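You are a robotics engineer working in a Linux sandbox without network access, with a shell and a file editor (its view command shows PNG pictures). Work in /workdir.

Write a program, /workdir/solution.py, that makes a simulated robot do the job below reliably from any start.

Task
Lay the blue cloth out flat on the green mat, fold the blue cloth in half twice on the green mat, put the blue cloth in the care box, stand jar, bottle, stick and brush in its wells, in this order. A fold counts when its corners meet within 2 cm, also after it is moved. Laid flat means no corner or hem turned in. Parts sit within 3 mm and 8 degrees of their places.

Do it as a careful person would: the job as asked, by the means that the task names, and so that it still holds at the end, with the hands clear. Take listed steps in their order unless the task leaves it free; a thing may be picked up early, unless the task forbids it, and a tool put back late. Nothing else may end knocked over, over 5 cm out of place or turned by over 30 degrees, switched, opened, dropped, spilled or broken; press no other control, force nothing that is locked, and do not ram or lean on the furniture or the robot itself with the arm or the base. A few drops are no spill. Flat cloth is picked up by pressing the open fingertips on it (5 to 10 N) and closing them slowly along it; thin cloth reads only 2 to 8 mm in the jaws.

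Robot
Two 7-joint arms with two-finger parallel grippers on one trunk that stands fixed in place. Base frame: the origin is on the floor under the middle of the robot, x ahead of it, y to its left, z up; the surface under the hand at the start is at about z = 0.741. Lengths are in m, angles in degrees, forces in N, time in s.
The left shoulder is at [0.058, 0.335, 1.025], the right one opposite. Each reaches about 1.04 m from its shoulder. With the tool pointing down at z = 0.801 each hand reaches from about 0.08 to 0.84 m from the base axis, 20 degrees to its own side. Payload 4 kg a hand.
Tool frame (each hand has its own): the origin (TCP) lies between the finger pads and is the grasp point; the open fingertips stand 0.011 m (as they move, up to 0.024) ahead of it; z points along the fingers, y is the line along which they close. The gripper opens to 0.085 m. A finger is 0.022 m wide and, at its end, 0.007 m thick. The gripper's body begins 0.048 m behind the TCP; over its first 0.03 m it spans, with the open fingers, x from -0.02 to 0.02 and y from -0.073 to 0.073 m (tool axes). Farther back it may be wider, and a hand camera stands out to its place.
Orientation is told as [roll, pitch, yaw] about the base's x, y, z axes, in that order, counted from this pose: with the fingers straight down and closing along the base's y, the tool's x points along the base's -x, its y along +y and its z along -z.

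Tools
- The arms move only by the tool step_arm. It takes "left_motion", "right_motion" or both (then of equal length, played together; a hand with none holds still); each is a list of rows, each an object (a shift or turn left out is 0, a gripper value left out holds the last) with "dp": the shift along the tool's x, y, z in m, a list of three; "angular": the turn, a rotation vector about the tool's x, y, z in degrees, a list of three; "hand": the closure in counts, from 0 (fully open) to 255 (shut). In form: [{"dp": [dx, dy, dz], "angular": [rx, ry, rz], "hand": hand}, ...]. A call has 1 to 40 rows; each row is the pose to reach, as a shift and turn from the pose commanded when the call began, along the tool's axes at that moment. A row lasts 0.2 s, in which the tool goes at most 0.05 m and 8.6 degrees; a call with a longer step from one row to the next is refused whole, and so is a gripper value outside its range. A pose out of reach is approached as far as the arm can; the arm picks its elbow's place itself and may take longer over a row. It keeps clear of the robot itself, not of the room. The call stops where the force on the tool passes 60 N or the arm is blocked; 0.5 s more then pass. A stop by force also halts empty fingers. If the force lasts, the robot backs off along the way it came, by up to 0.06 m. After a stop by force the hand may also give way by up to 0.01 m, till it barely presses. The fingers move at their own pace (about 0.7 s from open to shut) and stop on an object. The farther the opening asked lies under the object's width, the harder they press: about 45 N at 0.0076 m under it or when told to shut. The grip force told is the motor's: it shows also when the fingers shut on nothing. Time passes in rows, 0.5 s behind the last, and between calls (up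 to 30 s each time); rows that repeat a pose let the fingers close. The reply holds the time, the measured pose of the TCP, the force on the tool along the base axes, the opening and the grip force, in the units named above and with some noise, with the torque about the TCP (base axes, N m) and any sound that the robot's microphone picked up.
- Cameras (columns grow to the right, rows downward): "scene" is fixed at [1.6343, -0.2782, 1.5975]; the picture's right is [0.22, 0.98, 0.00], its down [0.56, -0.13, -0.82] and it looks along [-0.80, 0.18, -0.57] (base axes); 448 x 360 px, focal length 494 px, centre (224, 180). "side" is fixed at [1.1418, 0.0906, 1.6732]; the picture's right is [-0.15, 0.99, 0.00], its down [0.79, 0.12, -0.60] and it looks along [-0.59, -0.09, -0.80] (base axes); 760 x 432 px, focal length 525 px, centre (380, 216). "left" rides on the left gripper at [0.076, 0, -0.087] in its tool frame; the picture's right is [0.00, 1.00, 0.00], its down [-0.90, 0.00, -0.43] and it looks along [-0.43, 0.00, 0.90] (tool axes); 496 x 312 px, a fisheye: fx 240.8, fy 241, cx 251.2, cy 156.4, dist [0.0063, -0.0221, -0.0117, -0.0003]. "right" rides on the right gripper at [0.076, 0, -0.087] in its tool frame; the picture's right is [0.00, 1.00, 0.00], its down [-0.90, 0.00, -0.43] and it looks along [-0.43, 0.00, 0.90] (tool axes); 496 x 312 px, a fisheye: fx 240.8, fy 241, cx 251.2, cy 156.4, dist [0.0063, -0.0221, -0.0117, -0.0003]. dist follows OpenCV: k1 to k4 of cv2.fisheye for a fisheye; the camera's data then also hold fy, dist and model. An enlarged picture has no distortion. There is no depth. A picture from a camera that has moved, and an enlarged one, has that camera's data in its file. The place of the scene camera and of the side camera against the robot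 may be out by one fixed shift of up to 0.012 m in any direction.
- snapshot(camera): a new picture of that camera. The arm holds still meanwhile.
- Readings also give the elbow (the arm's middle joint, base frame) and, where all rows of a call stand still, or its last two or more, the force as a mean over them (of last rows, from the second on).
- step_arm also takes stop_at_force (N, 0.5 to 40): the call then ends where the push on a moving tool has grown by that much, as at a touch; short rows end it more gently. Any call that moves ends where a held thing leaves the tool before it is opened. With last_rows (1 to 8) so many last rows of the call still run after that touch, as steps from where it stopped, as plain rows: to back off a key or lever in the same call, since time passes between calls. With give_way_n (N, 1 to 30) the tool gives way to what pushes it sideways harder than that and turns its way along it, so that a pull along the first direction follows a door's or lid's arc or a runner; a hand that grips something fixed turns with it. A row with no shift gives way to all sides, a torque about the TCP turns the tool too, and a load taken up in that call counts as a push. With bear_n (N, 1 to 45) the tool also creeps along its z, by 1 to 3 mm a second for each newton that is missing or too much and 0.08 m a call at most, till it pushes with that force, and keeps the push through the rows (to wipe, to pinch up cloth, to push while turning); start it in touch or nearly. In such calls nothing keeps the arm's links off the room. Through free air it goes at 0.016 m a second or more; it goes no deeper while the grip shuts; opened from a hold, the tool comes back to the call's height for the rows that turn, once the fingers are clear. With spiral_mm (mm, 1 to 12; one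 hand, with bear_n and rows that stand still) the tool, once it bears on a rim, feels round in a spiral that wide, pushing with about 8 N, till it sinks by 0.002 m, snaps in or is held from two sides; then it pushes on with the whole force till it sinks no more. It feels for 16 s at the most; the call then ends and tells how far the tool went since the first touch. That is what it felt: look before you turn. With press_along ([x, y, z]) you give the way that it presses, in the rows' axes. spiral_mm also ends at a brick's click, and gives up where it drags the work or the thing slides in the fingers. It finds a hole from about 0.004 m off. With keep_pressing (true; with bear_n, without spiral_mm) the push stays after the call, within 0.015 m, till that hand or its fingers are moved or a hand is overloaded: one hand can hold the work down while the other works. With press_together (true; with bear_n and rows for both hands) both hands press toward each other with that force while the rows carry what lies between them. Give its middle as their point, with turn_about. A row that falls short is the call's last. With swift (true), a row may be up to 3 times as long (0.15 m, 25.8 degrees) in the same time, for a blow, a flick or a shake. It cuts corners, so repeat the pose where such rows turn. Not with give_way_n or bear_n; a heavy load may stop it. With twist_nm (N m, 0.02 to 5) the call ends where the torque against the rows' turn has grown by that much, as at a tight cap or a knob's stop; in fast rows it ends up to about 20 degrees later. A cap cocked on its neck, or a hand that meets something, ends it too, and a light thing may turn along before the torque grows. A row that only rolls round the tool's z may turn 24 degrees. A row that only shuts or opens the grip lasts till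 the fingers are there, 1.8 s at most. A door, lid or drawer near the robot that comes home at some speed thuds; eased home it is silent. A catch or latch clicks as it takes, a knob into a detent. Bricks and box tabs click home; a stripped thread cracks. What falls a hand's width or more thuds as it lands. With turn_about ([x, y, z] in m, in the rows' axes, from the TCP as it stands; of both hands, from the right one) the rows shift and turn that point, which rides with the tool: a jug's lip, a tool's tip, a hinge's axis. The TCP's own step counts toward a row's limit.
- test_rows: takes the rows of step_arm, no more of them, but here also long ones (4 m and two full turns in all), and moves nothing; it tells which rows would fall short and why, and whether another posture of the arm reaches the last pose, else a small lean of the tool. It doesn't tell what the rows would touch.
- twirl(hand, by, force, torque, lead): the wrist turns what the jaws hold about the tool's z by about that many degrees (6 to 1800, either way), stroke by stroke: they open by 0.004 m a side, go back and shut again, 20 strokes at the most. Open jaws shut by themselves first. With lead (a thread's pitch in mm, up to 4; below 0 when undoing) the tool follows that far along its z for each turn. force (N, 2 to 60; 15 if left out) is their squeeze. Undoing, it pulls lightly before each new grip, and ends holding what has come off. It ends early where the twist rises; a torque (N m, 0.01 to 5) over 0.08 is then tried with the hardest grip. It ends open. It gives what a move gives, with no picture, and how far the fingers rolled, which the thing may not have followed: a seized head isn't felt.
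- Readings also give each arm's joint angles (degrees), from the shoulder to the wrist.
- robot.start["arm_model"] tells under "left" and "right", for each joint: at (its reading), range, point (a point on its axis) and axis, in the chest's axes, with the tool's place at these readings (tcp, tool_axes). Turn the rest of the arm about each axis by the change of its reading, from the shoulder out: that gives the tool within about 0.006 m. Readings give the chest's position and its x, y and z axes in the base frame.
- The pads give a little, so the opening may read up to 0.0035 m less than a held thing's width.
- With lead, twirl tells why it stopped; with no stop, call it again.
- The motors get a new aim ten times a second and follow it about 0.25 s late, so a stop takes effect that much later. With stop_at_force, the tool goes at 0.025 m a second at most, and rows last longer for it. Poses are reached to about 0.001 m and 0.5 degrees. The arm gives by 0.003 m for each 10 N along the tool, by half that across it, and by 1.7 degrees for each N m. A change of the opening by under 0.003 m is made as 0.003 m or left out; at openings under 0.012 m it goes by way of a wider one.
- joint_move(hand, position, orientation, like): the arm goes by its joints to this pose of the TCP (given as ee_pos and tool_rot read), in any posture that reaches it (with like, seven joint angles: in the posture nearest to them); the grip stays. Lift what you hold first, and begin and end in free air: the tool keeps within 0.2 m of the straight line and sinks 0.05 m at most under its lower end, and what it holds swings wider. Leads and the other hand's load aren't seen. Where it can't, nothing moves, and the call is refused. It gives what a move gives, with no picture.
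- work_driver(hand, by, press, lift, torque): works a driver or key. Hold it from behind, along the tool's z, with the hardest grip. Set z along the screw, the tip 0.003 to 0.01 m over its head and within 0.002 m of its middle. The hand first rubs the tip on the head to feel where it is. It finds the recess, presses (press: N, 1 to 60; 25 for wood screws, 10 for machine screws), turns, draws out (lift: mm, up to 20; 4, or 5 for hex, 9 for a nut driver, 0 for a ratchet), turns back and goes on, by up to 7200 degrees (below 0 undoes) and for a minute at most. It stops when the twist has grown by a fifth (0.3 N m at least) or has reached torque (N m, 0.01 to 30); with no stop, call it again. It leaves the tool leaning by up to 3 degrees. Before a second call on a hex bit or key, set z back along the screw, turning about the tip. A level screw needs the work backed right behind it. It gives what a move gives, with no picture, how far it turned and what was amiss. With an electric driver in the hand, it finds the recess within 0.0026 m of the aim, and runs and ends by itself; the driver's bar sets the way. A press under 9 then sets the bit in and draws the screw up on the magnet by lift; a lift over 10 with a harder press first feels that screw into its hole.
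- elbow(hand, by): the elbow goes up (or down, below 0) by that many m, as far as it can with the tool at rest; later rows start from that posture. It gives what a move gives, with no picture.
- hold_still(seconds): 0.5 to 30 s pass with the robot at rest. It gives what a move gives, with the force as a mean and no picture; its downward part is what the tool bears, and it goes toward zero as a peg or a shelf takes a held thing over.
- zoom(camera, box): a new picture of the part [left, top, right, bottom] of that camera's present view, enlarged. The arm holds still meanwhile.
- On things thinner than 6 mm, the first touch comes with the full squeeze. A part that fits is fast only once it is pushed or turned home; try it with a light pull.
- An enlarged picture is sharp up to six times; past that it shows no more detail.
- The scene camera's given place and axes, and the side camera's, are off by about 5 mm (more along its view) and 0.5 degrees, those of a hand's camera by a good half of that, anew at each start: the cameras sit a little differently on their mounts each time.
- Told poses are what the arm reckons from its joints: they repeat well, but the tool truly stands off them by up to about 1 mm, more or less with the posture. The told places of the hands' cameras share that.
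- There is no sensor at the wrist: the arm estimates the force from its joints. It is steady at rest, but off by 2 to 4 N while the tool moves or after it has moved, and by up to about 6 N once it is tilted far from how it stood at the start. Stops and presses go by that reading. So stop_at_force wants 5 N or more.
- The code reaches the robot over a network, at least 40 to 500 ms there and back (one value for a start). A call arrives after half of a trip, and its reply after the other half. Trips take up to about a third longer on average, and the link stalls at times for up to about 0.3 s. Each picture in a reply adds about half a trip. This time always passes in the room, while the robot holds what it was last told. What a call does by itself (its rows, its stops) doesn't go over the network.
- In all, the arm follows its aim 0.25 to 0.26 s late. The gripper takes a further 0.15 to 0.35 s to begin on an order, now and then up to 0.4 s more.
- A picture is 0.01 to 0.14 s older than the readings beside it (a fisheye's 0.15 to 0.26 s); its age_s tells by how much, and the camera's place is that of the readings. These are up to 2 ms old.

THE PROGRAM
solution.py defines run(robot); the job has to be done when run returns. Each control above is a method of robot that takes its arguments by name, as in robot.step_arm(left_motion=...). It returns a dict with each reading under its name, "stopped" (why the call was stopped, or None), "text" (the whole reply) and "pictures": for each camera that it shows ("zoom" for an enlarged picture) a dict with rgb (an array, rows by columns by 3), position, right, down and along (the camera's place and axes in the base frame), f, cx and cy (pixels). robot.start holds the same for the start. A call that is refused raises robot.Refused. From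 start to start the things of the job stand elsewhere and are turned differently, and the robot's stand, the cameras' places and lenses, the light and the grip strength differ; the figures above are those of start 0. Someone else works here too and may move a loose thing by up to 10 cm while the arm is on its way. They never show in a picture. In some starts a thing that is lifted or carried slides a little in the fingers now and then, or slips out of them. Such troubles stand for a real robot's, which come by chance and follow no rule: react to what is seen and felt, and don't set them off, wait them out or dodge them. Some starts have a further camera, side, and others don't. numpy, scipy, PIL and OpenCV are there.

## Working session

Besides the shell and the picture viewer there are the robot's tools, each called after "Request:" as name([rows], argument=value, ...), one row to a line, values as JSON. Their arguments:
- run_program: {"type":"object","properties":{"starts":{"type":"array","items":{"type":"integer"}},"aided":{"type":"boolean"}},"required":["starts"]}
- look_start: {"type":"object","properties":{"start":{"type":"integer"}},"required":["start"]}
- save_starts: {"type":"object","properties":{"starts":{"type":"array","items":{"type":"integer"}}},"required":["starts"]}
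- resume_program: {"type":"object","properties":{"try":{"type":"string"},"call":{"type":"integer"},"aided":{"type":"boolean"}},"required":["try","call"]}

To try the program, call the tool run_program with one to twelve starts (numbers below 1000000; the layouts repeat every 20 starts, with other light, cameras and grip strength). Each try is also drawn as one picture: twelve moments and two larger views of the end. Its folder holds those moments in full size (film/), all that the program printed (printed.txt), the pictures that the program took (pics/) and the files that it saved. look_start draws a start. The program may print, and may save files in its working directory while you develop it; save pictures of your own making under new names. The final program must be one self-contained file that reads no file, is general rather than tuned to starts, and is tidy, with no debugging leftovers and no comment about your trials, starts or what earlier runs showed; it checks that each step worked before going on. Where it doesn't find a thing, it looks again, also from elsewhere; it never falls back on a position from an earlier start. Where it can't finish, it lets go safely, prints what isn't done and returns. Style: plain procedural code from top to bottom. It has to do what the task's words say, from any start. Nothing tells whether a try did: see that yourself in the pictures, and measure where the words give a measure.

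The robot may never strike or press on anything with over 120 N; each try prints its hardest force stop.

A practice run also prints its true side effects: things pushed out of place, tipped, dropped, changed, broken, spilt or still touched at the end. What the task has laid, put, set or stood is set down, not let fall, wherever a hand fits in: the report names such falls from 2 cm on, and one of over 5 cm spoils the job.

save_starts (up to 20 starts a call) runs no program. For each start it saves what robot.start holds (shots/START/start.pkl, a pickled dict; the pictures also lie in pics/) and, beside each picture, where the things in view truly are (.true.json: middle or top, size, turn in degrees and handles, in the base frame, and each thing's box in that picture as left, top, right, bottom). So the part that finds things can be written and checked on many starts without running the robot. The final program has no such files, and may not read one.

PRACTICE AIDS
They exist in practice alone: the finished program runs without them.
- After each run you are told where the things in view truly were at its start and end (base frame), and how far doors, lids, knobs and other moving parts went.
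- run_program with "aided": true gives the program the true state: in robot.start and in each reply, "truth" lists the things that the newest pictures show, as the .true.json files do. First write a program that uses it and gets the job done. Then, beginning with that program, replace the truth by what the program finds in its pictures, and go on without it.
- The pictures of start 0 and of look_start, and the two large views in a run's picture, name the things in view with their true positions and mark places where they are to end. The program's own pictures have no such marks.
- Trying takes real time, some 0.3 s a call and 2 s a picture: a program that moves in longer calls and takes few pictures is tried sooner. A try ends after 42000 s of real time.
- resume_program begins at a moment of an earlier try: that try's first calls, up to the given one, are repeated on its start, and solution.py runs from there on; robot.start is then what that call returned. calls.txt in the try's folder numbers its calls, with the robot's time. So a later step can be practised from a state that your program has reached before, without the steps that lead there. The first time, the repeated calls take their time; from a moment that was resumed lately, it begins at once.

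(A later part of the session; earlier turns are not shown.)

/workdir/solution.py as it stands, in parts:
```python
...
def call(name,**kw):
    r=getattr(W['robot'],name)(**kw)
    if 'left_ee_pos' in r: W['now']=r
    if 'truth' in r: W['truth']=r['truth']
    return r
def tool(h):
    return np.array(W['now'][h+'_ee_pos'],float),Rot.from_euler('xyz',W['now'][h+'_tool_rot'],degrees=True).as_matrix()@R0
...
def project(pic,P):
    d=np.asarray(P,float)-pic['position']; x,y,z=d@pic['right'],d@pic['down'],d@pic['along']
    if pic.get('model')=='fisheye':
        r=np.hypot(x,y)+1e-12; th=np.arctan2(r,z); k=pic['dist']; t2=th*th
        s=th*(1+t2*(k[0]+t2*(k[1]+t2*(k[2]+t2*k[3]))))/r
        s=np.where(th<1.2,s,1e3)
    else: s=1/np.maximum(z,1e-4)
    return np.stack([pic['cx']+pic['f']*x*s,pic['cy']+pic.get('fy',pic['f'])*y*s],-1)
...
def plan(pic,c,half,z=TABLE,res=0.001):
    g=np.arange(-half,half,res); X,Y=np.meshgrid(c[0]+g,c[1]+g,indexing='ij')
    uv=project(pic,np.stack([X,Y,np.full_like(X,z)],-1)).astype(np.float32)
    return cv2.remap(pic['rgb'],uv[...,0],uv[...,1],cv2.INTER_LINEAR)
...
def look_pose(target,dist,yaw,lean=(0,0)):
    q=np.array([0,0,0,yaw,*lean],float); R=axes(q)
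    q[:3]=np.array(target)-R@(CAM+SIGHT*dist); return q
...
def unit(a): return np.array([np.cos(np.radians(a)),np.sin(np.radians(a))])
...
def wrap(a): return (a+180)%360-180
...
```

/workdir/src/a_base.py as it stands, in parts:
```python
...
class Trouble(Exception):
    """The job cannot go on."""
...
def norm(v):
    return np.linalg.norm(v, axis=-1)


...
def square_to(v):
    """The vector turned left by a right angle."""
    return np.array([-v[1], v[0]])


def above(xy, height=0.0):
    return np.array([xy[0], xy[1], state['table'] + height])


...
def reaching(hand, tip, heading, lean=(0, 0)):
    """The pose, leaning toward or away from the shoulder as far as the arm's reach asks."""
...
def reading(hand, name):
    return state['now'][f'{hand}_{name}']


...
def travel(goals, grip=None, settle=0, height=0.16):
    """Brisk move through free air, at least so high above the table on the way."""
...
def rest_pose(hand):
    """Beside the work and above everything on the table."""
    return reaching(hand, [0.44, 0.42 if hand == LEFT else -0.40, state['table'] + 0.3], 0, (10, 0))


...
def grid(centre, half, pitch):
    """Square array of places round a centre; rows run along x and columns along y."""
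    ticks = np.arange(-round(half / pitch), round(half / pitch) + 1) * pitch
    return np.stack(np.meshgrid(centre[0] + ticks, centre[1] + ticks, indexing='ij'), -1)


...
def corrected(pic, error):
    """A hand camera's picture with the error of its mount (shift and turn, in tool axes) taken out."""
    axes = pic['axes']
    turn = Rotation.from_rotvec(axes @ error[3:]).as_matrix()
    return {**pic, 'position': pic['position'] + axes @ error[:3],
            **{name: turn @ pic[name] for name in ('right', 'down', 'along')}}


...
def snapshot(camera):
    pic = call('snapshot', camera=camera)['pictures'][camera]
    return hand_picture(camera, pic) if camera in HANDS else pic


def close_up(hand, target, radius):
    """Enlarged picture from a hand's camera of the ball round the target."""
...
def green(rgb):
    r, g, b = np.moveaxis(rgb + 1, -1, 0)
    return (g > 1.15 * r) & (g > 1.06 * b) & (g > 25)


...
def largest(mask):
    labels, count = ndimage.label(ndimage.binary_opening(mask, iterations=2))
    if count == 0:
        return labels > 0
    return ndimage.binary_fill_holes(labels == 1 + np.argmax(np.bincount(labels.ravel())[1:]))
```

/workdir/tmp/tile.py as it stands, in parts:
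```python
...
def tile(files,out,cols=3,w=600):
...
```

View /workdir/tmp/t.png

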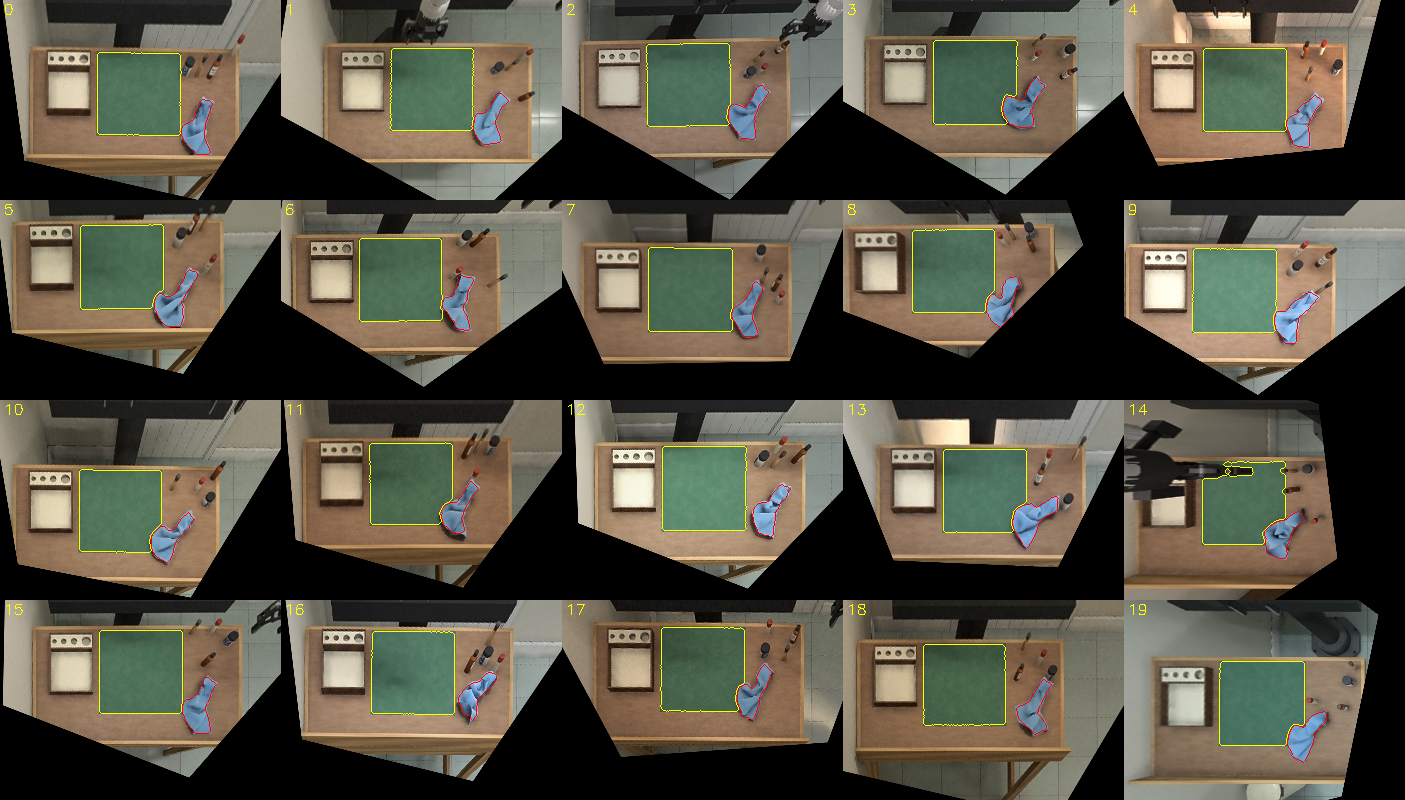

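```bash
cd /workdir; cat > src/b_survey.py <<'EOF'

# ---------------------------------------------------------------- the mat and the cameras' mounts

def begin(robot):
    state.update(robot=robot, now=robot.start, table=0.741, chest=np.array(robot.start['chest position']),
                 lens={hand: robot.start['pictures'][hand] for hand in HANDS},
                 mount={hand: np.zeros(6) for hand in HANDS}, things={}, done=[])


def find_mat(pics):
    """Middle, turn and half sides of the mat, from whatever the pictures show of it."""
    places = grid([0.6, 0], 0.7, 0.004)
    mask = largest(np.any([green(plan(pic, places)) for pic in pics], axis=0))
    if mask.sum() * 0.004 ** 2 < 0.08:
        return None
    middle, sides, turn = cv2.minAreaRect(places[mask].astype(np.float32))
    return np.array([*middle, (turn + 45) % 90 - 45, *[np.mean(sides) / 2] * 2])


def mat_edges(pic, mat, margin):
    """Rays to the points where the picture shows the mat's green next to bare wood, and the side of each."""
    rays, sides = [], []
    offsets = np.linspace(-margin, margin, 49)
    for side in range(4):
        out = unit(mat[2] + 90 * side)
        line = mat[:2] + out * mat[3 + side % 2] + np.outer(np.linspace(-0.93, 0.93, 60) * mat[3], square_to(out))
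        strips = plan(pic, line[:, None] + offsets[:, None] * out)
        inner, outer = strips[:, :8].mean(1), strips[:, -8:].mean(1)
        step_colour = inner - outer
        share = np.einsum('ijk,ik->ij', strips - outer[:, None], step_colour) / (norm(step_colour) ** 2 + 1)[:, None]
        good = green(inner) & (outer[:, 0] > 1.1 * outer[:, 1]) & (outer[:, 1] > outer[:, 2]) & (outer[:, 0] > 50)
        good &= np.abs(np.diff(ndimage.uniform_filter1d(share, 5, axis=1), axis=1)).sum(1) < 1.6
        edge = line + np.outer((np.clip(share, 0, 1).mean(1) * 2 - 1) * margin, out)
        rays += [above(p) - pic['position'] for p in edge[good]]
        sides += [side] * int(good.sum())
    return np.reshape(rays, (-1, 3)), np.array(sides, int)


def fit_mounts(views, mat):
    """Find the mat and the errors of the hand cameras' mounts that make all views of its edges agree."""
    spread = np.r_[[0.003] * 3, [0.006] * 3]
    x = np.r_[mat, state['table'], np.zeros(12)]
    for margin in (0.02, 0.01):
        seen = []
        for hand, pic in views:
            error = x[6:12] if hand == LEFT else x[12:]
            rays, sides = mat_edges(corrected(pic, error), x[:5], margin)
            seen.append((hand, pic, Rotation.from_rotvec(-pic['axes'] @ error[3:]).apply(rays), sides))

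        def misfit(x):
            parts = [(x[6:] / np.tile(spread, 2)), [(x[5] - state['table']) / 0.002]]
            for hand, pic, rays, sides in seen:
                error = x[6:12] if hand == LEFT else x[12:]
                eye = pic['position'] + pic['axes'] @ error[:3]
                rays = Rotation.from_rotvec(pic['axes'] @ error[3:]).apply(rays)
                points = eye[:2] + rays[:, :2] * ((x[5] - eye[2]) / rays[:, 2:])
                off = np.sum((points - x[:2]) * unit(x[2] + 90 * sides).T, 1) - x[3 + sides % 2]
                parts.append(0.6 * np.arcsinh(off / (0.0004 + 0.002 * norm(rays))))
            return np.concatenate(parts)

        if sum(len(sides) for *_, sides in seen) < 150:
            return None
        x = least_squares(misfit, x, x_scale=np.r_[0.003, 0.003, 0.3, [0.003] * 3, spread, spread]).x
    return x


def survey_mat():
    """Find the mat, then look at it from three sides with each hand to learn how their cameras sit."""
    pics = list(state['now']['pictures'].values())
    mat = find_mat([state['now']['pictures']['scene']])
    if mat is None:
        travel({hand: rest_pose(hand) for hand in HANDS}, settle=1)
        mat = find_mat(pics + [snapshot(camera) for camera in ('scene', *HANDS)])
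    if mat is None:
        raise Trouble('the mat was not found')
    views = []
    for heading, ahead, aside, height in ((-90, -0.06, 0.17, 0.28), (0, -0.17, 0.2, 0.13), (90, -0.04, 0.17, 0.3)):
        travel({hand: reaching(hand, above(mat[:2] + [ahead, aside * SIGN[hand]], height), heading * SIGN[hand])
                for hand in HANDS}, settle=2, height=0.13)
        views += [(hand, snapshot(hand)) for hand in HANDS]
    fit = fit_mounts(views, mat)
    if fit is None:
        raise Trouble("the mat's edges were not seen")
    state.update(mat=fit[:2], table=fit[5], mount={LEFT: fit[6:12], RIGHT: fit[12:]})

EOF
cat > dev/wrap.py <<'EOF'

# ---- practice only
import pickle, sys
LOG=[]; DEV={}
def peek(what,*a):
    if isinstance(what,dict):
        extra={k:v for k,v in what.items() if 'reach' in k or 'sound' in k}
        if what['stopped'] or extra: print('  !',what['time'],DEV['who'],what['stopped'],str(extra)[:230])
    elif what=='say': print(state['now']['time'],*[np.round(x,4).tolist() if isinstance(x,(np.ndarray,float)) else x for x in a])
    elif what=='data': LOG.append((a[0],a[1],DEV.get('truth'))); pickle.dump(LOG,open('log.pkl','wb'))
    else:
        P=np.array(a[0],float); rad=a[1] if len(a)>1 else 0.2; cam=a[2] if len(a)>2 else 'scene'
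        pic=DEV['pics'].get(cam)
        if pic is None: return
        DEV['tag']=what
        if cam in HANDS: call('zoom',camera=cam,box=[170,120,330,280]); return
        uv=project(pic,P); r=pic['f']*rad/np.linalg.norm(P-pic['position']); H,Wd=pic['rgb'].shape[:2]
        try: call('zoom',camera=cam,box=[int(max(0,uv[0]-r)),int(max(0,uv[1]-r)),int(min(Wd,uv[0]+r)),int(min(H,uv[1]+r))])
        except Exception as e: print('peek',e)
def truth(name): return next((t for t in DEV.get('truth') or [] if t['name']==name),None)
def cloth_truth():
    c=truth('blue cloth')
    if c is None: return None
    C=np.array(c['own_corners']); return (c['lies_open'],np.round(np.linalg.norm(C[:,None]-C[None],axis=2)[np.triu_indices(4,1)]*1000).astype(int).tolist())
class Logged:
    def __init__(s,r):
        s.r=r; s.start=r.start; s.Refused=r.Refused; DEV['truth']=r.start.get('truth'); DEV['pics']=dict(r.start.get('pictures',{})); DEV['n']=0
    def __getattr__(s,name):
        def f(**kw):
            fr=sys._getframe(1); names=[]
            while fr and len(names)<8: names.append(fr.f_code.co_name); fr=fr.f_back
            names=[n for n in names if not n.startswith('<') and n not in('call','step','move','go','travel','snapshot','close_up','peek')]
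            DEV['who']='/'.join(names[:2][::-1]); r=getattr(s.r,name)(**kw); DEV['n']+=1
            if 'truth' in r: DEV['truth']=r['truth']
            if name in('zoom','snapshot'):
                cam=kw['camera']; p=dict(r['pictures']['zoom' if name=='zoom' else cam]); p['rgb']=cv2.imencode('.png',p['rgb'])[1]; p['cam']=cam; p['n']=DEV['n']; p['time']=state['now']['time']
                if cam in HANDS: p['tcp'],p['axes']=tool(cam); p['mount']=state['mount'][cam]; p['width']=reading(cam,'grip_width')
                p['state']={k:v for k,v in state.items() if k not in('robot','now','lens')}
                LOG.append((DEV.pop('tag',DEV['who']),p,DEV['truth'])); pickle.dump(LOG,open('log.pkl','wb'))
            return r
        return f
KEYS=[[0.467, 0.278, 1.041], [0.477, 0.406, 1.067], [0.489, 0.237, 0.984], [0.462, 0.286, 1.09], [0.493, 0.228, 1.039], [0.547, 0.306, 0.994], [0.501, 0.209, 1.016], [0.52, 0.35, 1.004], [0.512, 0.181, 1.014], [0.507, 0.195, 1.042], [0.529, 0.225, 0.989], [0.485, 0.245, 1.075], [0.51, 0.323, 1.014], [0.515, 0.334, 1.037], [0.503, 0.205, 1.018], [0.516, 0.357, 1.005], [0.508, 0.367, 1.079], [0.535, 0.528, 0.997], [0.49, 0.235, 1.067], [0.436, 0.324, 1.084]]
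def which(): return int(np.argmin(np.linalg.norm(np.array(KEYS)-state['robot'].start['left_ee_pos'],axis=1)))
EOF
cat > dev/mk.sh <<'EOF'
#!/bin/bash
# dev/mk.sh devfile : practice build
cd /workdir; cat src/*.py dev/wrap.py $1 > solution.py; python3 -m py_compile solution.py && wc -l solution.py; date
EOF
chmod +x dev/mk.sh
cat > dev/s1.py <<'EOF'
def run(robot):
    begin(Logged(robot)); survey_mat(); m=state['mat']
    peek('say',m-np.array(truth('green mat')['top'][:2]),state['table'],state['mount'][LEFT],state['mount'][RIGHT])
    A=above(m+[-0.04,0.34]); B=above(m+[-0.03,-0.345]); Wl=above(m+[-0.135,-0.345],0.027)
    travel({LEFT:look_pose(LEFT,A,0.42,60),RIGHT:look_pose(RIGHT,B,0.38,0)},settle=1)
    close_up(LEFT,A,0.2); close_up(RIGHT,B,0.17)
    travel({LEFT:look_pose(LEFT,A,0.42,60,unit(90)*22),RIGHT:look_pose(RIGHT,Wl,0.24,0)},settle=1,height=0.1)
    close_up(LEFT,A,0.2); close_up(RIGHT,Wl,0.11)
    travel({LEFT:look_pose(LEFT,A,0.42,0,unit(0)*22),RIGHT:look_pose(RIGHT,Wl,0.24,-90)},settle=1,height=0.1)
    close_up(LEFT,A,0.2); close_up(RIGHT,Wl,0.11)
EOF
dev/mk.sh dev/s1.py
```

```text
439 solution.py
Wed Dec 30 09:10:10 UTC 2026
```

Request:
run_program(starts=[2,5,8,10,11,12,14,17,18,19], aided=true)

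```text
start 2: the program crashed; ended at 9 s after 10 calls; force stops 0; side effects: none; picture: runs/017_start2/film.png
truly, at the start (base frame, m): blue cloth middle [0.689, 0.198, 0.759], its own corners [[0.575, 0.231, 0.741], [0.663, 0.201, 0.74], [0.843, 0.229, 0.741], [0.653, 0.122, 0.741]], 28% lying open; green mat top [0.56, -0.1, 0.741], turned -90.0 degrees; care box top [0.565, -0.445, 0.746], turned -90.0 degrees; polish jar middle [0.515, 0.188, 0.763], turned 91.0 degrees; dip bottle middle [0.401, 0.339, 0.777], turned 24.0 degrees; rouge stick middle [0.5, 0.245, 0.769], turned 130.0 degrees; dusting brush middle [0.446, 0.227, 0.777], turned -143.0 degrees
truly, at the end (base frame, m): blue cloth middle [0.689, 0.198, 0.759], its own corners [[0.575, 0.231, 0.741], [0.663, 0.201, 0.74], [0.843, 0.229, 0.741], [0.653, 0.122, 0.741]], 28% lying open; green mat top [0.56, -0.1, 0.741], turned -90.0 degrees; care box top [0.565, -0.445, 0.746], turned -90.0 degrees; polish jar middle [0.515, 0.188, 0.763], turned 91.0 degrees; dip bottle middle [0.401, 0.339, 0.777], turned 24.0 degrees; rouge stick middle [0.5, 0.245, 0.769], turned 130.0 degrees; dusting brush middle [0.446, 0.227, 0.777], turned -143.0 degrees; walnut care box middle [0.53, -0.445, 0.755], turned -90.0 degrees
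8.2 [0.0079, 3.521] 0.7409 [0.0003, 0.0018, 0.0017, -0.0035, 0.0024, 0.0052] [-0.003, 0.0007, -0.002, -0.0022, -0.0025, 0.0016]
Traceback (most recent call last):
  File "solution.py", line 434, in run
    travel({LEFT:look_pose(LEFT,A,0.42,60),RIGHT:look_pose(RIGHT,B,0.38,0)},settle=1)
    ~~~~~~^^^^^^^^^^^^^^^^^^^^^^^^^^^^^^^^^^^^^^^^^^^^^^^^^^^^^^^^^^^^^^^^^^^^^^^^^^^
  File "solution.py", line 201, in travel
    return move(ways, speed=0.33, spin=80, grip=grip, settle=settle)
  File "solution.py", line 176, in move
    reply = step(part, {hand: [width] * 40 for hand, width in (grip or {}).items()}, **options)
  File "solution.py", line 157, in step
    return call('step_arm', **options)
  File "solution.py", line 113, in call
    reply = getattr(state['robot'], name)(**arguments)
  File "solution.py", line 419, in f
    DEV['who']='/'.join(names[:2][::-1]); r=getattr(s.r,name)(**kw); DEV['n']+=1
                                            ~~~~~~~~~~~~~~~~~^^^^^^
Refused: 1.5317242519593692 is not a number from -1.5 to 1.5

start 5: the program crashed; ended at 11 s after 10 calls; force stops 0; side effects: none; picture: runs/017_start5/film.png
truly, at the start (base frame, m): blue cloth middle [0.675, 0.167, 0.761], its own corners [[0.562, 0.206, 0.741], [0.654, 0.179, 0.74], [0.805, 0.167, 0.741], [0.638, 0.085, 0.742]], 28% lying open; green mat top [0.51, -0.1, 0.741], turned -90.0 degrees; care box top [0.515, -0.445, 0.746], turned -90.0 degrees; polish jar middle [0.404, 0.166, 0.763], turned -88.0 degrees; dip bottle middle [0.346, 0.23, 0.777], turned 8.0 degrees; rouge stick middle [0.535, 0.307, 0.769], turned 68.0 degrees; dusting brush middle [0.335, 0.286, 0.777], turned -109.0 degrees; walnut care box middle [0.48, -0.445, 0.755], turned -90.0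 degrees
truly, at the end (base frame, m): blue cloth middle [0.675, 0.167, 0.761], its own corners [[0.562, 0.206, 0.741], [0.654, 0.179, 0.74], [0.805, 0.167, 0.741], [0.638, 0.085, 0.742]], 28% lying open; green mat top [0.51, -0.1, 0.741], turned -90.0 degrees; care box top [0.515, -0.445, 0.746], turned -90.0 degrees; polish jar middle [0.404, 0.166, 0.763], turned -88.0 degrees; dip bottle middle [0.346, 0.23, 0.777], turned 8.0 degrees; rouge stick middle [0.535, 0.307, 0.769], turned 68.0 degrees; dusting brush middle [0.335, 0.286, 0.777], turned -109.0 degrees; walnut care box middle [0.48, -0.445, 0.755], turned -90.0 degrees
9.9 [-6.5323, -0.0105] 0.7403 [-0.0001, 0.0005, -0.0013, -0.0031, -0.0027, 0.0] [-0.0028, 0.0, -0.0003, -0.0001, -0.0052, 0.0002]
Traceback (most recent call last):
  File "solution.py", line 434, in run
    travel({LEFT:look_pose(LEFT,A,0.42,60),RIGHT:look_pose(RIGHT,B,0.38,0)},settle=1)
    ~~~~~~^^^^^^^^^^^^^^^^^^^^^^^^^^^^^^^^^^^^^^^^^^^^^^^^^^^^^^^^^^^^^^^^^^^^^^^^^^^
  File "solution.py", line 201, in travel
    return move(ways, speed=0.33, spin=80, grip=grip, settle=settle)
  File "solution.py", line 176, in move
    reply = step(part, {hand: [width] * 40 for hand, width in (grip or {}).items()}, **options)
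  File "solution.py", line 157, in step
    return call('step_arm', **options)
  File "solution.py", line 113, in call
    reply = getattr(state['robot'], name)(**arguments)
  File "solution.py", line 419, in f
    DEV['who']='/'.join(names[:2][::-1]); r=getattr(s.r,name)(**kw); DEV['n']+=1
                                            ~~~~~~~~~~~~~~~~~^^^^^^
Refused: -1.5215147874533976 is not a number from -1.5 to 1.5

start 8: the program ran to its end; ended at 18 s after 18 calls; force stops 0; side effects: none; picture: runs/017_start8/film.png
truly, at the start (base frame, m): blue cloth middle [0.659, 0.123, 0.759], its own corners [[0.548, 0.148, 0.741], [0.644, 0.109, 0.741], [0.791, 0.177, 0.741], [0.623, 0.043, 0.742]], 29% lying open; green mat top [0.51, -0.15, 0.741], turned -90.0 degrees; care box top [0.515, -0.495, 0.746], turned -90.0 degrees; polish jar middle [0.332, 0.242, 0.763], turned 135.0 degrees; dip bottle middle [0.407, 0.249, 0.777], turned -65.0 degrees; rouge stick middle [0.376, 0.109, 0.769], turned 44.0 degrees; dusting brush middle [0.351, 0.154, 0.777], turned -10.0 degrees; walnut care box middle [0.48, -0.495, 0.755], turned -90.0 degrees
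truly, at the end (base frame, m): blue cloth middle [0.659, 0.123, 0.759], its own corners [[0.548, 0.148, 0.741], [0.644, 0.109, 0.741], [0.791, 0.177, 0.741], [0.623, 0.043, 0.742]], 29% lying open; green mat top [0.51, -0.15, 0.741], turned -90.0 degrees; care box top [0.515, -0.495, 0.746], turned -90.0 degrees; polish jar middle [0.332, 0.242, 0.763], turned 135.0 degrees; dip bottle middle [0.407, 0.249, 0.777], turned -65.0 degrees; rouge stick middle [0.376, 0.109, 0.769], turned 44.0 degrees; dusting brush middle [0.351, 0.154, 0.777], turned -10.0 degrees; walnut care box middle [0.48, -0.495, 0.755], turned -90.0 degrees
8.4 [-0.0007, -0.0007] 0.7416 [-0.0023, 0.0021, -0.0009, 0.0026, -0.001, -0.0026] [-0.0034, 0.0005, 0.0021, 0.0002, -0.0052, 0.0019]

start 10: the program ran to its end; ended at 21 s after 18 calls; force stops 0; side effects: none; picture: runs/017_start10/film.png
truly, at the start (base frame, m): blue cloth middle [0.833, 0.165, 0.76], its own corners [[0.727, 0.224, 0.741], [0.81, 0.17, 0.741], [0.972, 0.124, 0.741], [0.776, 0.123, 0.741]], 28% lying open; green mat top [0.71, -0.1, 0.741], turned -90.0 degrees; care box top [0.715, -0.445, 0.746], turned -90.0 degrees; polish jar middle [0.667, 0.325, 0.763], turned 136.0 degrees; dip bottle middle [0.539, 0.364, 0.777], turned -157.0 degrees; rouge stick middle [0.6, 0.279, 0.769], turned -126.0 degrees; dusting brush middle [0.598, 0.155, 0.777], turned 33.0 degrees; walnut care box middle [0.68, -0.445, 0.755], turned -90.0 degrees
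truly, at the end (base frame, m): blue cloth middle [0.833, 0.165, 0.76], its own corners [[0.727, 0.224, 0.741], [0.81, 0.17, 0.741], [0.972, 0.124, 0.741], [0.776, 0.123, 0.741]], 28% lying open; green mat top [0.71, -0.1, 0.741], turned -90.0 degrees; care box top [0.715, -0.445, 0.746], turned -90.0 degrees; polish jar middle [0.667, 0.325, 0.763], turned 136.0 degrees; dip bottle middle [0.539, 0.364, 0.777], turned -157.0 degrees; rouge stick middle [0.6, 0.279, 0.769], turned -126.0 degrees; dusting brush middle [0.598, 0.155, 0.777], turned 33.0 degrees; walnut care box middle [0.68, -0.445, 0.755], turned -90.0 degrees
10.0 [-0.0005, -0.0013] 0.7418 [-0.0001, -0.0008, 0.0028, 0.003, 0.0048, -0.0027] [-0.0008, 0.0009, -0.002, 0.0012, 0.0005, -0.0024]

start 11: the program ran to its end; ended at 16 s after 18 calls; force stops 0; side effects: none; picture: runs/017_start11/film.png
truly, at the start (base frame, m): blue cloth middle [0.699, 0.183, 0.76], its own corners [[0.586, 0.22, 0.741], [0.677, 0.184, 0.741], [0.845, 0.2, 0.741], [0.656, 0.139, 0.743]], 25% lying open; green mat top [0.56, -0.05, 0.741], turned -90.0 degrees; care box top [0.565, -0.395, 0.746], turned -90.0 degrees; polish jar middle [0.408, 0.33, 0.763], turned 129.0 degrees; dip bottle middle [0.427, 0.212, 0.777], turned 164.0 degrees; rouge stick middle [0.569, 0.233, 0.769], turned -92.0 degrees; dusting brush middle [0.404, 0.267, 0.777], turned 176.0 degrees; walnut care box middle [0.53, -0.395, 0.755], turned -90.0 degrees
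truly, at the end (base frame, m): blue cloth middle [0.699, 0.183, 0.76], its own corners [[0.586, 0.22, 0.741], [0.677, 0.184, 0.741], [0.845, 0.2, 0.741], [0.656, 0.139, 0.743]], 25% lying open; green mat top [0.56, -0.05, 0.741], turned -90.0 degrees; care box top [0.565, -0.395, 0.746], turned -90.0 degrees; polish jar middle [0.408, 0.33, 0.763], turned 129.0 degrees; dip bottle middle [0.427, 0.212, 0.777], turned 164.0 degrees; rouge stick middle [0.569, 0.233, 0.769], turned -92.0 degrees; dusting brush middle [0.404, 0.267, 0.777], turned 176.0 degrees; walnut care box middle [0.53, -0.395, 0.755], turned -90.0 degrees
8.3 [0.0005, 0.0004] 0.7389 [0.0003, 0.0011, -0.0008, 0.005, -0.0017, 0.0011] [0.0016, -0.0005, -0.0039, -0.0057, -0.0045, -0.0048]

start 12: the program crashed; ended at 10 s after 9 calls; force stops 0; side effects: none; picture: runs/017_start12/film.png
truly, at the start (base frame, m): blue cloth middle [0.713, 0.323, 0.759], its own corners [[0.598, 0.373, 0.741], [0.691, 0.337, 0.74], [0.861, 0.322, 0.741], [0.672, 0.295, 0.741]], 27% lying open; green mat top [0.61, 0.0, 0.741], turned -90.0 degrees; care box top [0.615, -0.345, 0.746], turned -90.0 degrees; polish jar middle [0.488, 0.265, 0.763], turned -58.0 degrees; dip bottle middle [0.478, 0.441, 0.777], turned 162.0 degrees; rouge stick middle [0.429, 0.347, 0.769], turned -129.0 degrees; dusting brush middle [0.505, 0.332, 0.777], turned -176.0 degrees; walnut care box middle [0.58, -0.345, 0.755], turned -90.0 degrees
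truly, at the end (base frame, m): blue cloth middle [0.713, 0.323, 0.759], its own corners [[0.598, 0.373, 0.741], [0.691, 0.337, 0.74], [0.861, 0.322, 0.741], [0.672, 0.295, 0.741]], 27% lying open; green mat top [0.61, 0.0, 0.741], turned -90.0 degrees; care box top [0.615, -0.345, 0.746], turned -90.0 degrees; polish jar middle [0.488, 0.265, 0.763], turned -58.0 degrees; dip bottle middle [0.478, 0.441, 0.777], turned 162.0 degrees; rouge stick middle [0.429, 0.347, 0.769], turned -129.0 degrees; dusting brush middle [0.505, 0.332, 0.777], turned -176.0 degrees; walnut care box middle [0.58, -0.345, 0.755], turned -90.0 degrees
Traceback (most recent call last):
  File "solution.py", line 431, in run
    begin(Logged(robot)); survey_mat(); m=state['mat']
                          ~~~~~~~~~~^^
  File "solution.py", line 384, in survey_mat
    raise Trouble("the mat's edges were not seen")
<run_path>.Trouble: the mat's edges were not seen

start 14: the program ran to its end; ended at 18 s after 18 calls; force stops 0; side effects: none; picture: runs/017_start14/film.png
truly, at the start (base frame, m): blue cloth middle [0.784, 0.129, 0.759], its own corners [[0.684, 0.187, 0.741], [0.757, 0.134, 0.741], [0.944, 0.111, 0.741], [0.74, 0.118, 0.755]], 24% lying open; green mat top [0.66, -0.1, 0.741], turned -90.0 degrees; care box top [0.665, -0.445, 0.746], turned -90.0 degrees; polish jar middle [0.49, 0.242, 0.763], turned -56.0 degrees; dip bottle middle [0.589, 0.166, 0.777], turned 71.0 degrees; rouge stick middle [0.728, 0.282, 0.769], turned 176.0 degrees; dusting brush middle [0.498, 0.157, 0.777], turned 17.0 degrees; walnut care box middle [0.63, -0.445, 0.755], turned -90.0 degrees
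truly, at the end (base frame, m): blue cloth middle [0.784, 0.129, 0.759], its own corners [[0.684, 0.187, 0.741], [0.757, 0.134, 0.741], [0.944, 0.111, 0.741], [0.74, 0.118, 0.755]], 24% lying open; green mat top [0.66, -0.1, 0.741], turned -90.0 degrees; care box top [0.665, -0.445, 0.746], turned -90.0 degrees; polish jar middle [0.49, 0.242, 0.763], turned -56.0 degrees; dip bottle middle [0.589, 0.166, 0.777], turned 71.0 degrees; rouge stick middle [0.728, 0.282, 0.769], turned 176.0 degrees; dusting brush middle [0.498, 0.157, 0.777], turned 17.0 degrees; walnut care box middle [0.63, -0.445, 0.755], turned -90.0 degrees
9.0 [-0.0006, -0.0001] 0.7399 [0.0005, 0.0004, 0.0005, 0.0068, -0.0023, 0.0003] [0.001, 0.0001, -0.0035, -0.0021, -0.008, -0.0014]

start 17: the program crashed; ended at 11 s after 9 calls; force stops 0; side effects: none; picture: runs/017_start17/film.png
truly, at the start (base frame, m): blue cloth middle [0.613, 0.265, 0.759], its own corners [[0.501, 0.291, 0.741], [0.598, 0.26, 0.741], [0.76, 0.239, 0.741], [0.581, 0.205, 0.742]], 25% lying open; green mat top [0.51, 0.0, 0.741], turned -90.0 degrees; care box top [0.515, -0.345, 0.746], turned -90.0 degrees; polish jar middle [0.437, 0.299, 0.763], turned 124.0 degrees; dip bottle middle [0.368, 0.442, 0.777], turned 24.0 degrees; rouge stick middle [0.33, 0.316, 0.769], turned -4.0 degrees; dusting brush middle [0.459, 0.394, 0.777], turned 49.0 degrees; walnut care box middle [0.48, -0.345, 0.755], turned -90.0 degrees
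truly, at the end (base frame, m): blue cloth middle [0.613, 0.265, 0.759], its own corners [[0.501, 0.291, 0.741], [0.598, 0.26, 0.741], [0.76, 0.239, 0.741], [0.581, 0.205, 0.742]], 25% lying open; green mat top [0.51, 0.0, 0.741], turned -90.0 degrees; care box top [0.515, -0.345, 0.746], turned -90.0 degrees; polish jar middle [0.437, 0.299, 0.763], turned 124.0 degrees; dip bottle middle [0.368, 0.442, 0.777], turned 24.0 degrees; rouge stick middle [0.33, 0.316, 0.769], turned -4.0 degrees; dusting brush middle [0.459, 0.394, 0.777], turned 49.0 degrees; walnut care box middle [0.48, -0.345, 0.755], turned -90.0 degrees
Traceback (most recent call last):
  File "solution.py", line 431, in run
    begin(Logged(robot)); survey_mat(); m=state['mat']
                          ~~~~~~~~~~^^
  File "solution.py", line 384, in survey_mat
    raise Trouble("the mat's edges were not seen")
<run_path>.Trouble: the mat's edges were not seen

start 18: the program ran to its end; ended at 17 s after 18 calls; force stops 0; side effects: none; picture: runs/017_start18/film.png
truly, at the start (base frame, m): blue cloth middle [0.674, 0.253, 0.756], its own corners [[0.553, 0.274, 0.741], [0.65, 0.244, 0.741], [0.796, 0.306, 0.741], [0.668, 0.153, 0.741]], 27% lying open; green mat top [0.56, -0.1, 0.741], turned -90.0 degrees; care box top [0.565, -0.445, 0.746], turned -90.0 degrees; polish jar middle [0.523, 0.321, 0.763], turned 146.0 degrees; dip bottle middle [0.53, 0.16, 0.777], turned 143.0 degrees; rouge stick middle [0.449, 0.273, 0.769], turned 174.0 degrees; dusting brush middle [0.38, 0.194, 0.777], turned -115.0 degrees; walnut care box middle [0.53, -0.445, 0.755], turned -90.0 degrees
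truly, at the end (base frame, m): blue cloth middle [0.674, 0.253, 0.756], its own corners [[0.553, 0.274, 0.741], [0.65, 0.244, 0.741], [0.796, 0.306, 0.741], [0.668, 0.153, 0.741]], 27% lying open; green mat top [0.56, -0.1, 0.741], turned -90.0 degrees; care box top [0.565, -0.445, 0.746], turned -90.0 degrees; polish jar middle [0.523, 0.321, 0.763], turned 146.0 degrees; dip bottle middle [0.53, 0.16, 0.777], turned 143.0 degrees; rouge stick middle [0.449, 0.273, 0.769], turned 174.0 degrees; dusting brush middle [0.38, 0.194, 0.777], turned -115.0 degrees; walnut care box middle [0.53, -0.445, 0.755], turned -90.0 degrees
8.3 [-0.0003, -0.0001] 0.7399 [0.0001, -0.0009, 0.0028, 0.002, -0.0044, 0.0026] [0.0005, -0.0005, -0.0054, 0.002, -0.0009, -0.0016]

start 19: the program ran to its end; ended at 23 s after 18 calls; force stops 0; side effects: none; picture: runs/017_start19/film.png
truly, at the start (base frame, m): blue cloth middle [0.799, 0.238, 0.756], its own corners [[0.698, 0.295, 0.741], [0.78, 0.246, 0.741], [0.955, 0.207, 0.741], [0.766, 0.155, 0.743]], 25% lying open; green mat top [0.66, 0.0, 0.741], turned -90.0 degrees; care box top [0.665, -0.345, 0.746], turned -90.0 degrees; polish jar middle [0.554, 0.43, 0.763], turned -158.0 degrees; dip bottle middle [0.68, 0.409, 0.777], turned 107.0 degrees; rouge stick middle [0.649, 0.263, 0.769], turned 64.0 degrees; dusting brush middle [0.485, 0.46, 0.777], turned -1.0 degrees
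truly, at the end (base frame, m): blue cloth middle [0.799, 0.238, 0.756], its own corners [[0.698, 0.295, 0.741], [0.78, 0.246, 0.741], [0.955, 0.207, 0.741], [0.766, 0.155, 0.743]], 25% lying open; green mat top [0.66, 0.0, 0.741], turned -90.0 degrees; care box top [0.665, -0.345, 0.746], turned -90.0 degrees; polish jar middle [0.554, 0.43, 0.763], turned -158.0 degrees; dip bottle middle [0.68, 0.409, 0.777], turned 107.0 degrees; rouge stick middle [0.649, 0.263, 0.769], turned 64.0 degrees; dusting brush middle [0.485, 0.46, 0.777], turned -1.0 degrees; walnut care box middle [0.63, -0.345, 0.755], turned -90.0 degrees
10.5 [-0.0017, -0.0005] 0.7413 [-0.0024, -0.0004, 0.001, 0.0018, -0.0026, -0.0126] [-0.0019, 0.0028, 0.0001, -0.0002, -0.0034, -0.0018]
```

```bash
cd /workdir; ls; ls src dev runs | head -100; wc -l src/*.py dev/*.py
```

```text
__pycache__
dev
pics
runs
shots
solution.py
src
start0
tmp
dev:
e1.py
e10.py
e11.py
e12.py
e13.py
e14.py
e2.py
e3.py
e4.py
e5.py
e6.py
e7.py
e8.py
e9.py
lib.py
mk.sh
off.py
s1.py
show.py
wrap.py

runs:
002_start0
003_start0
004_start1
004_start15
004_start17
004_start2
004_start3
004_start5
005_start0
005_start1
005_start10
005_start13
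005_start14
005_start16
005_start17
005_start3
005_start4
005_start6
005_start7
005_start9
006_start0
006_start17
006_start3
006_start4
007_start17
008_start17
009_start17
010_start17
011_start17
012_start17
013_start17
014_start17
015_start17
016_start17
017_start10
017_start11
017_start12
017_start14
017_start17
017_start18
017_start19
017_start2
017_start5
017_start8

src:
a_base.py
b_survey.py
  301 src/a_base.py
   85 src/b_survey.py
   18 dev/e1.py
   18 dev/e10.py
   24 dev/e11.py
   27 dev/e12.py
   15 dev/e13.py
   17 dev/e14.py
   22 dev/e2.py
   16 dev/e3.py
   36 dev/e4.py
   30 dev/e5.py
   38 dev/e6.py
   35 dev/e7.py
   24 dev/e8.py
   30 dev/e9.py
  226 dev/lib.py
   20 dev/off.py
   10 dev/s1.py
   11 dev/show.py
   43 dev/wrap.py
 1046 total
```

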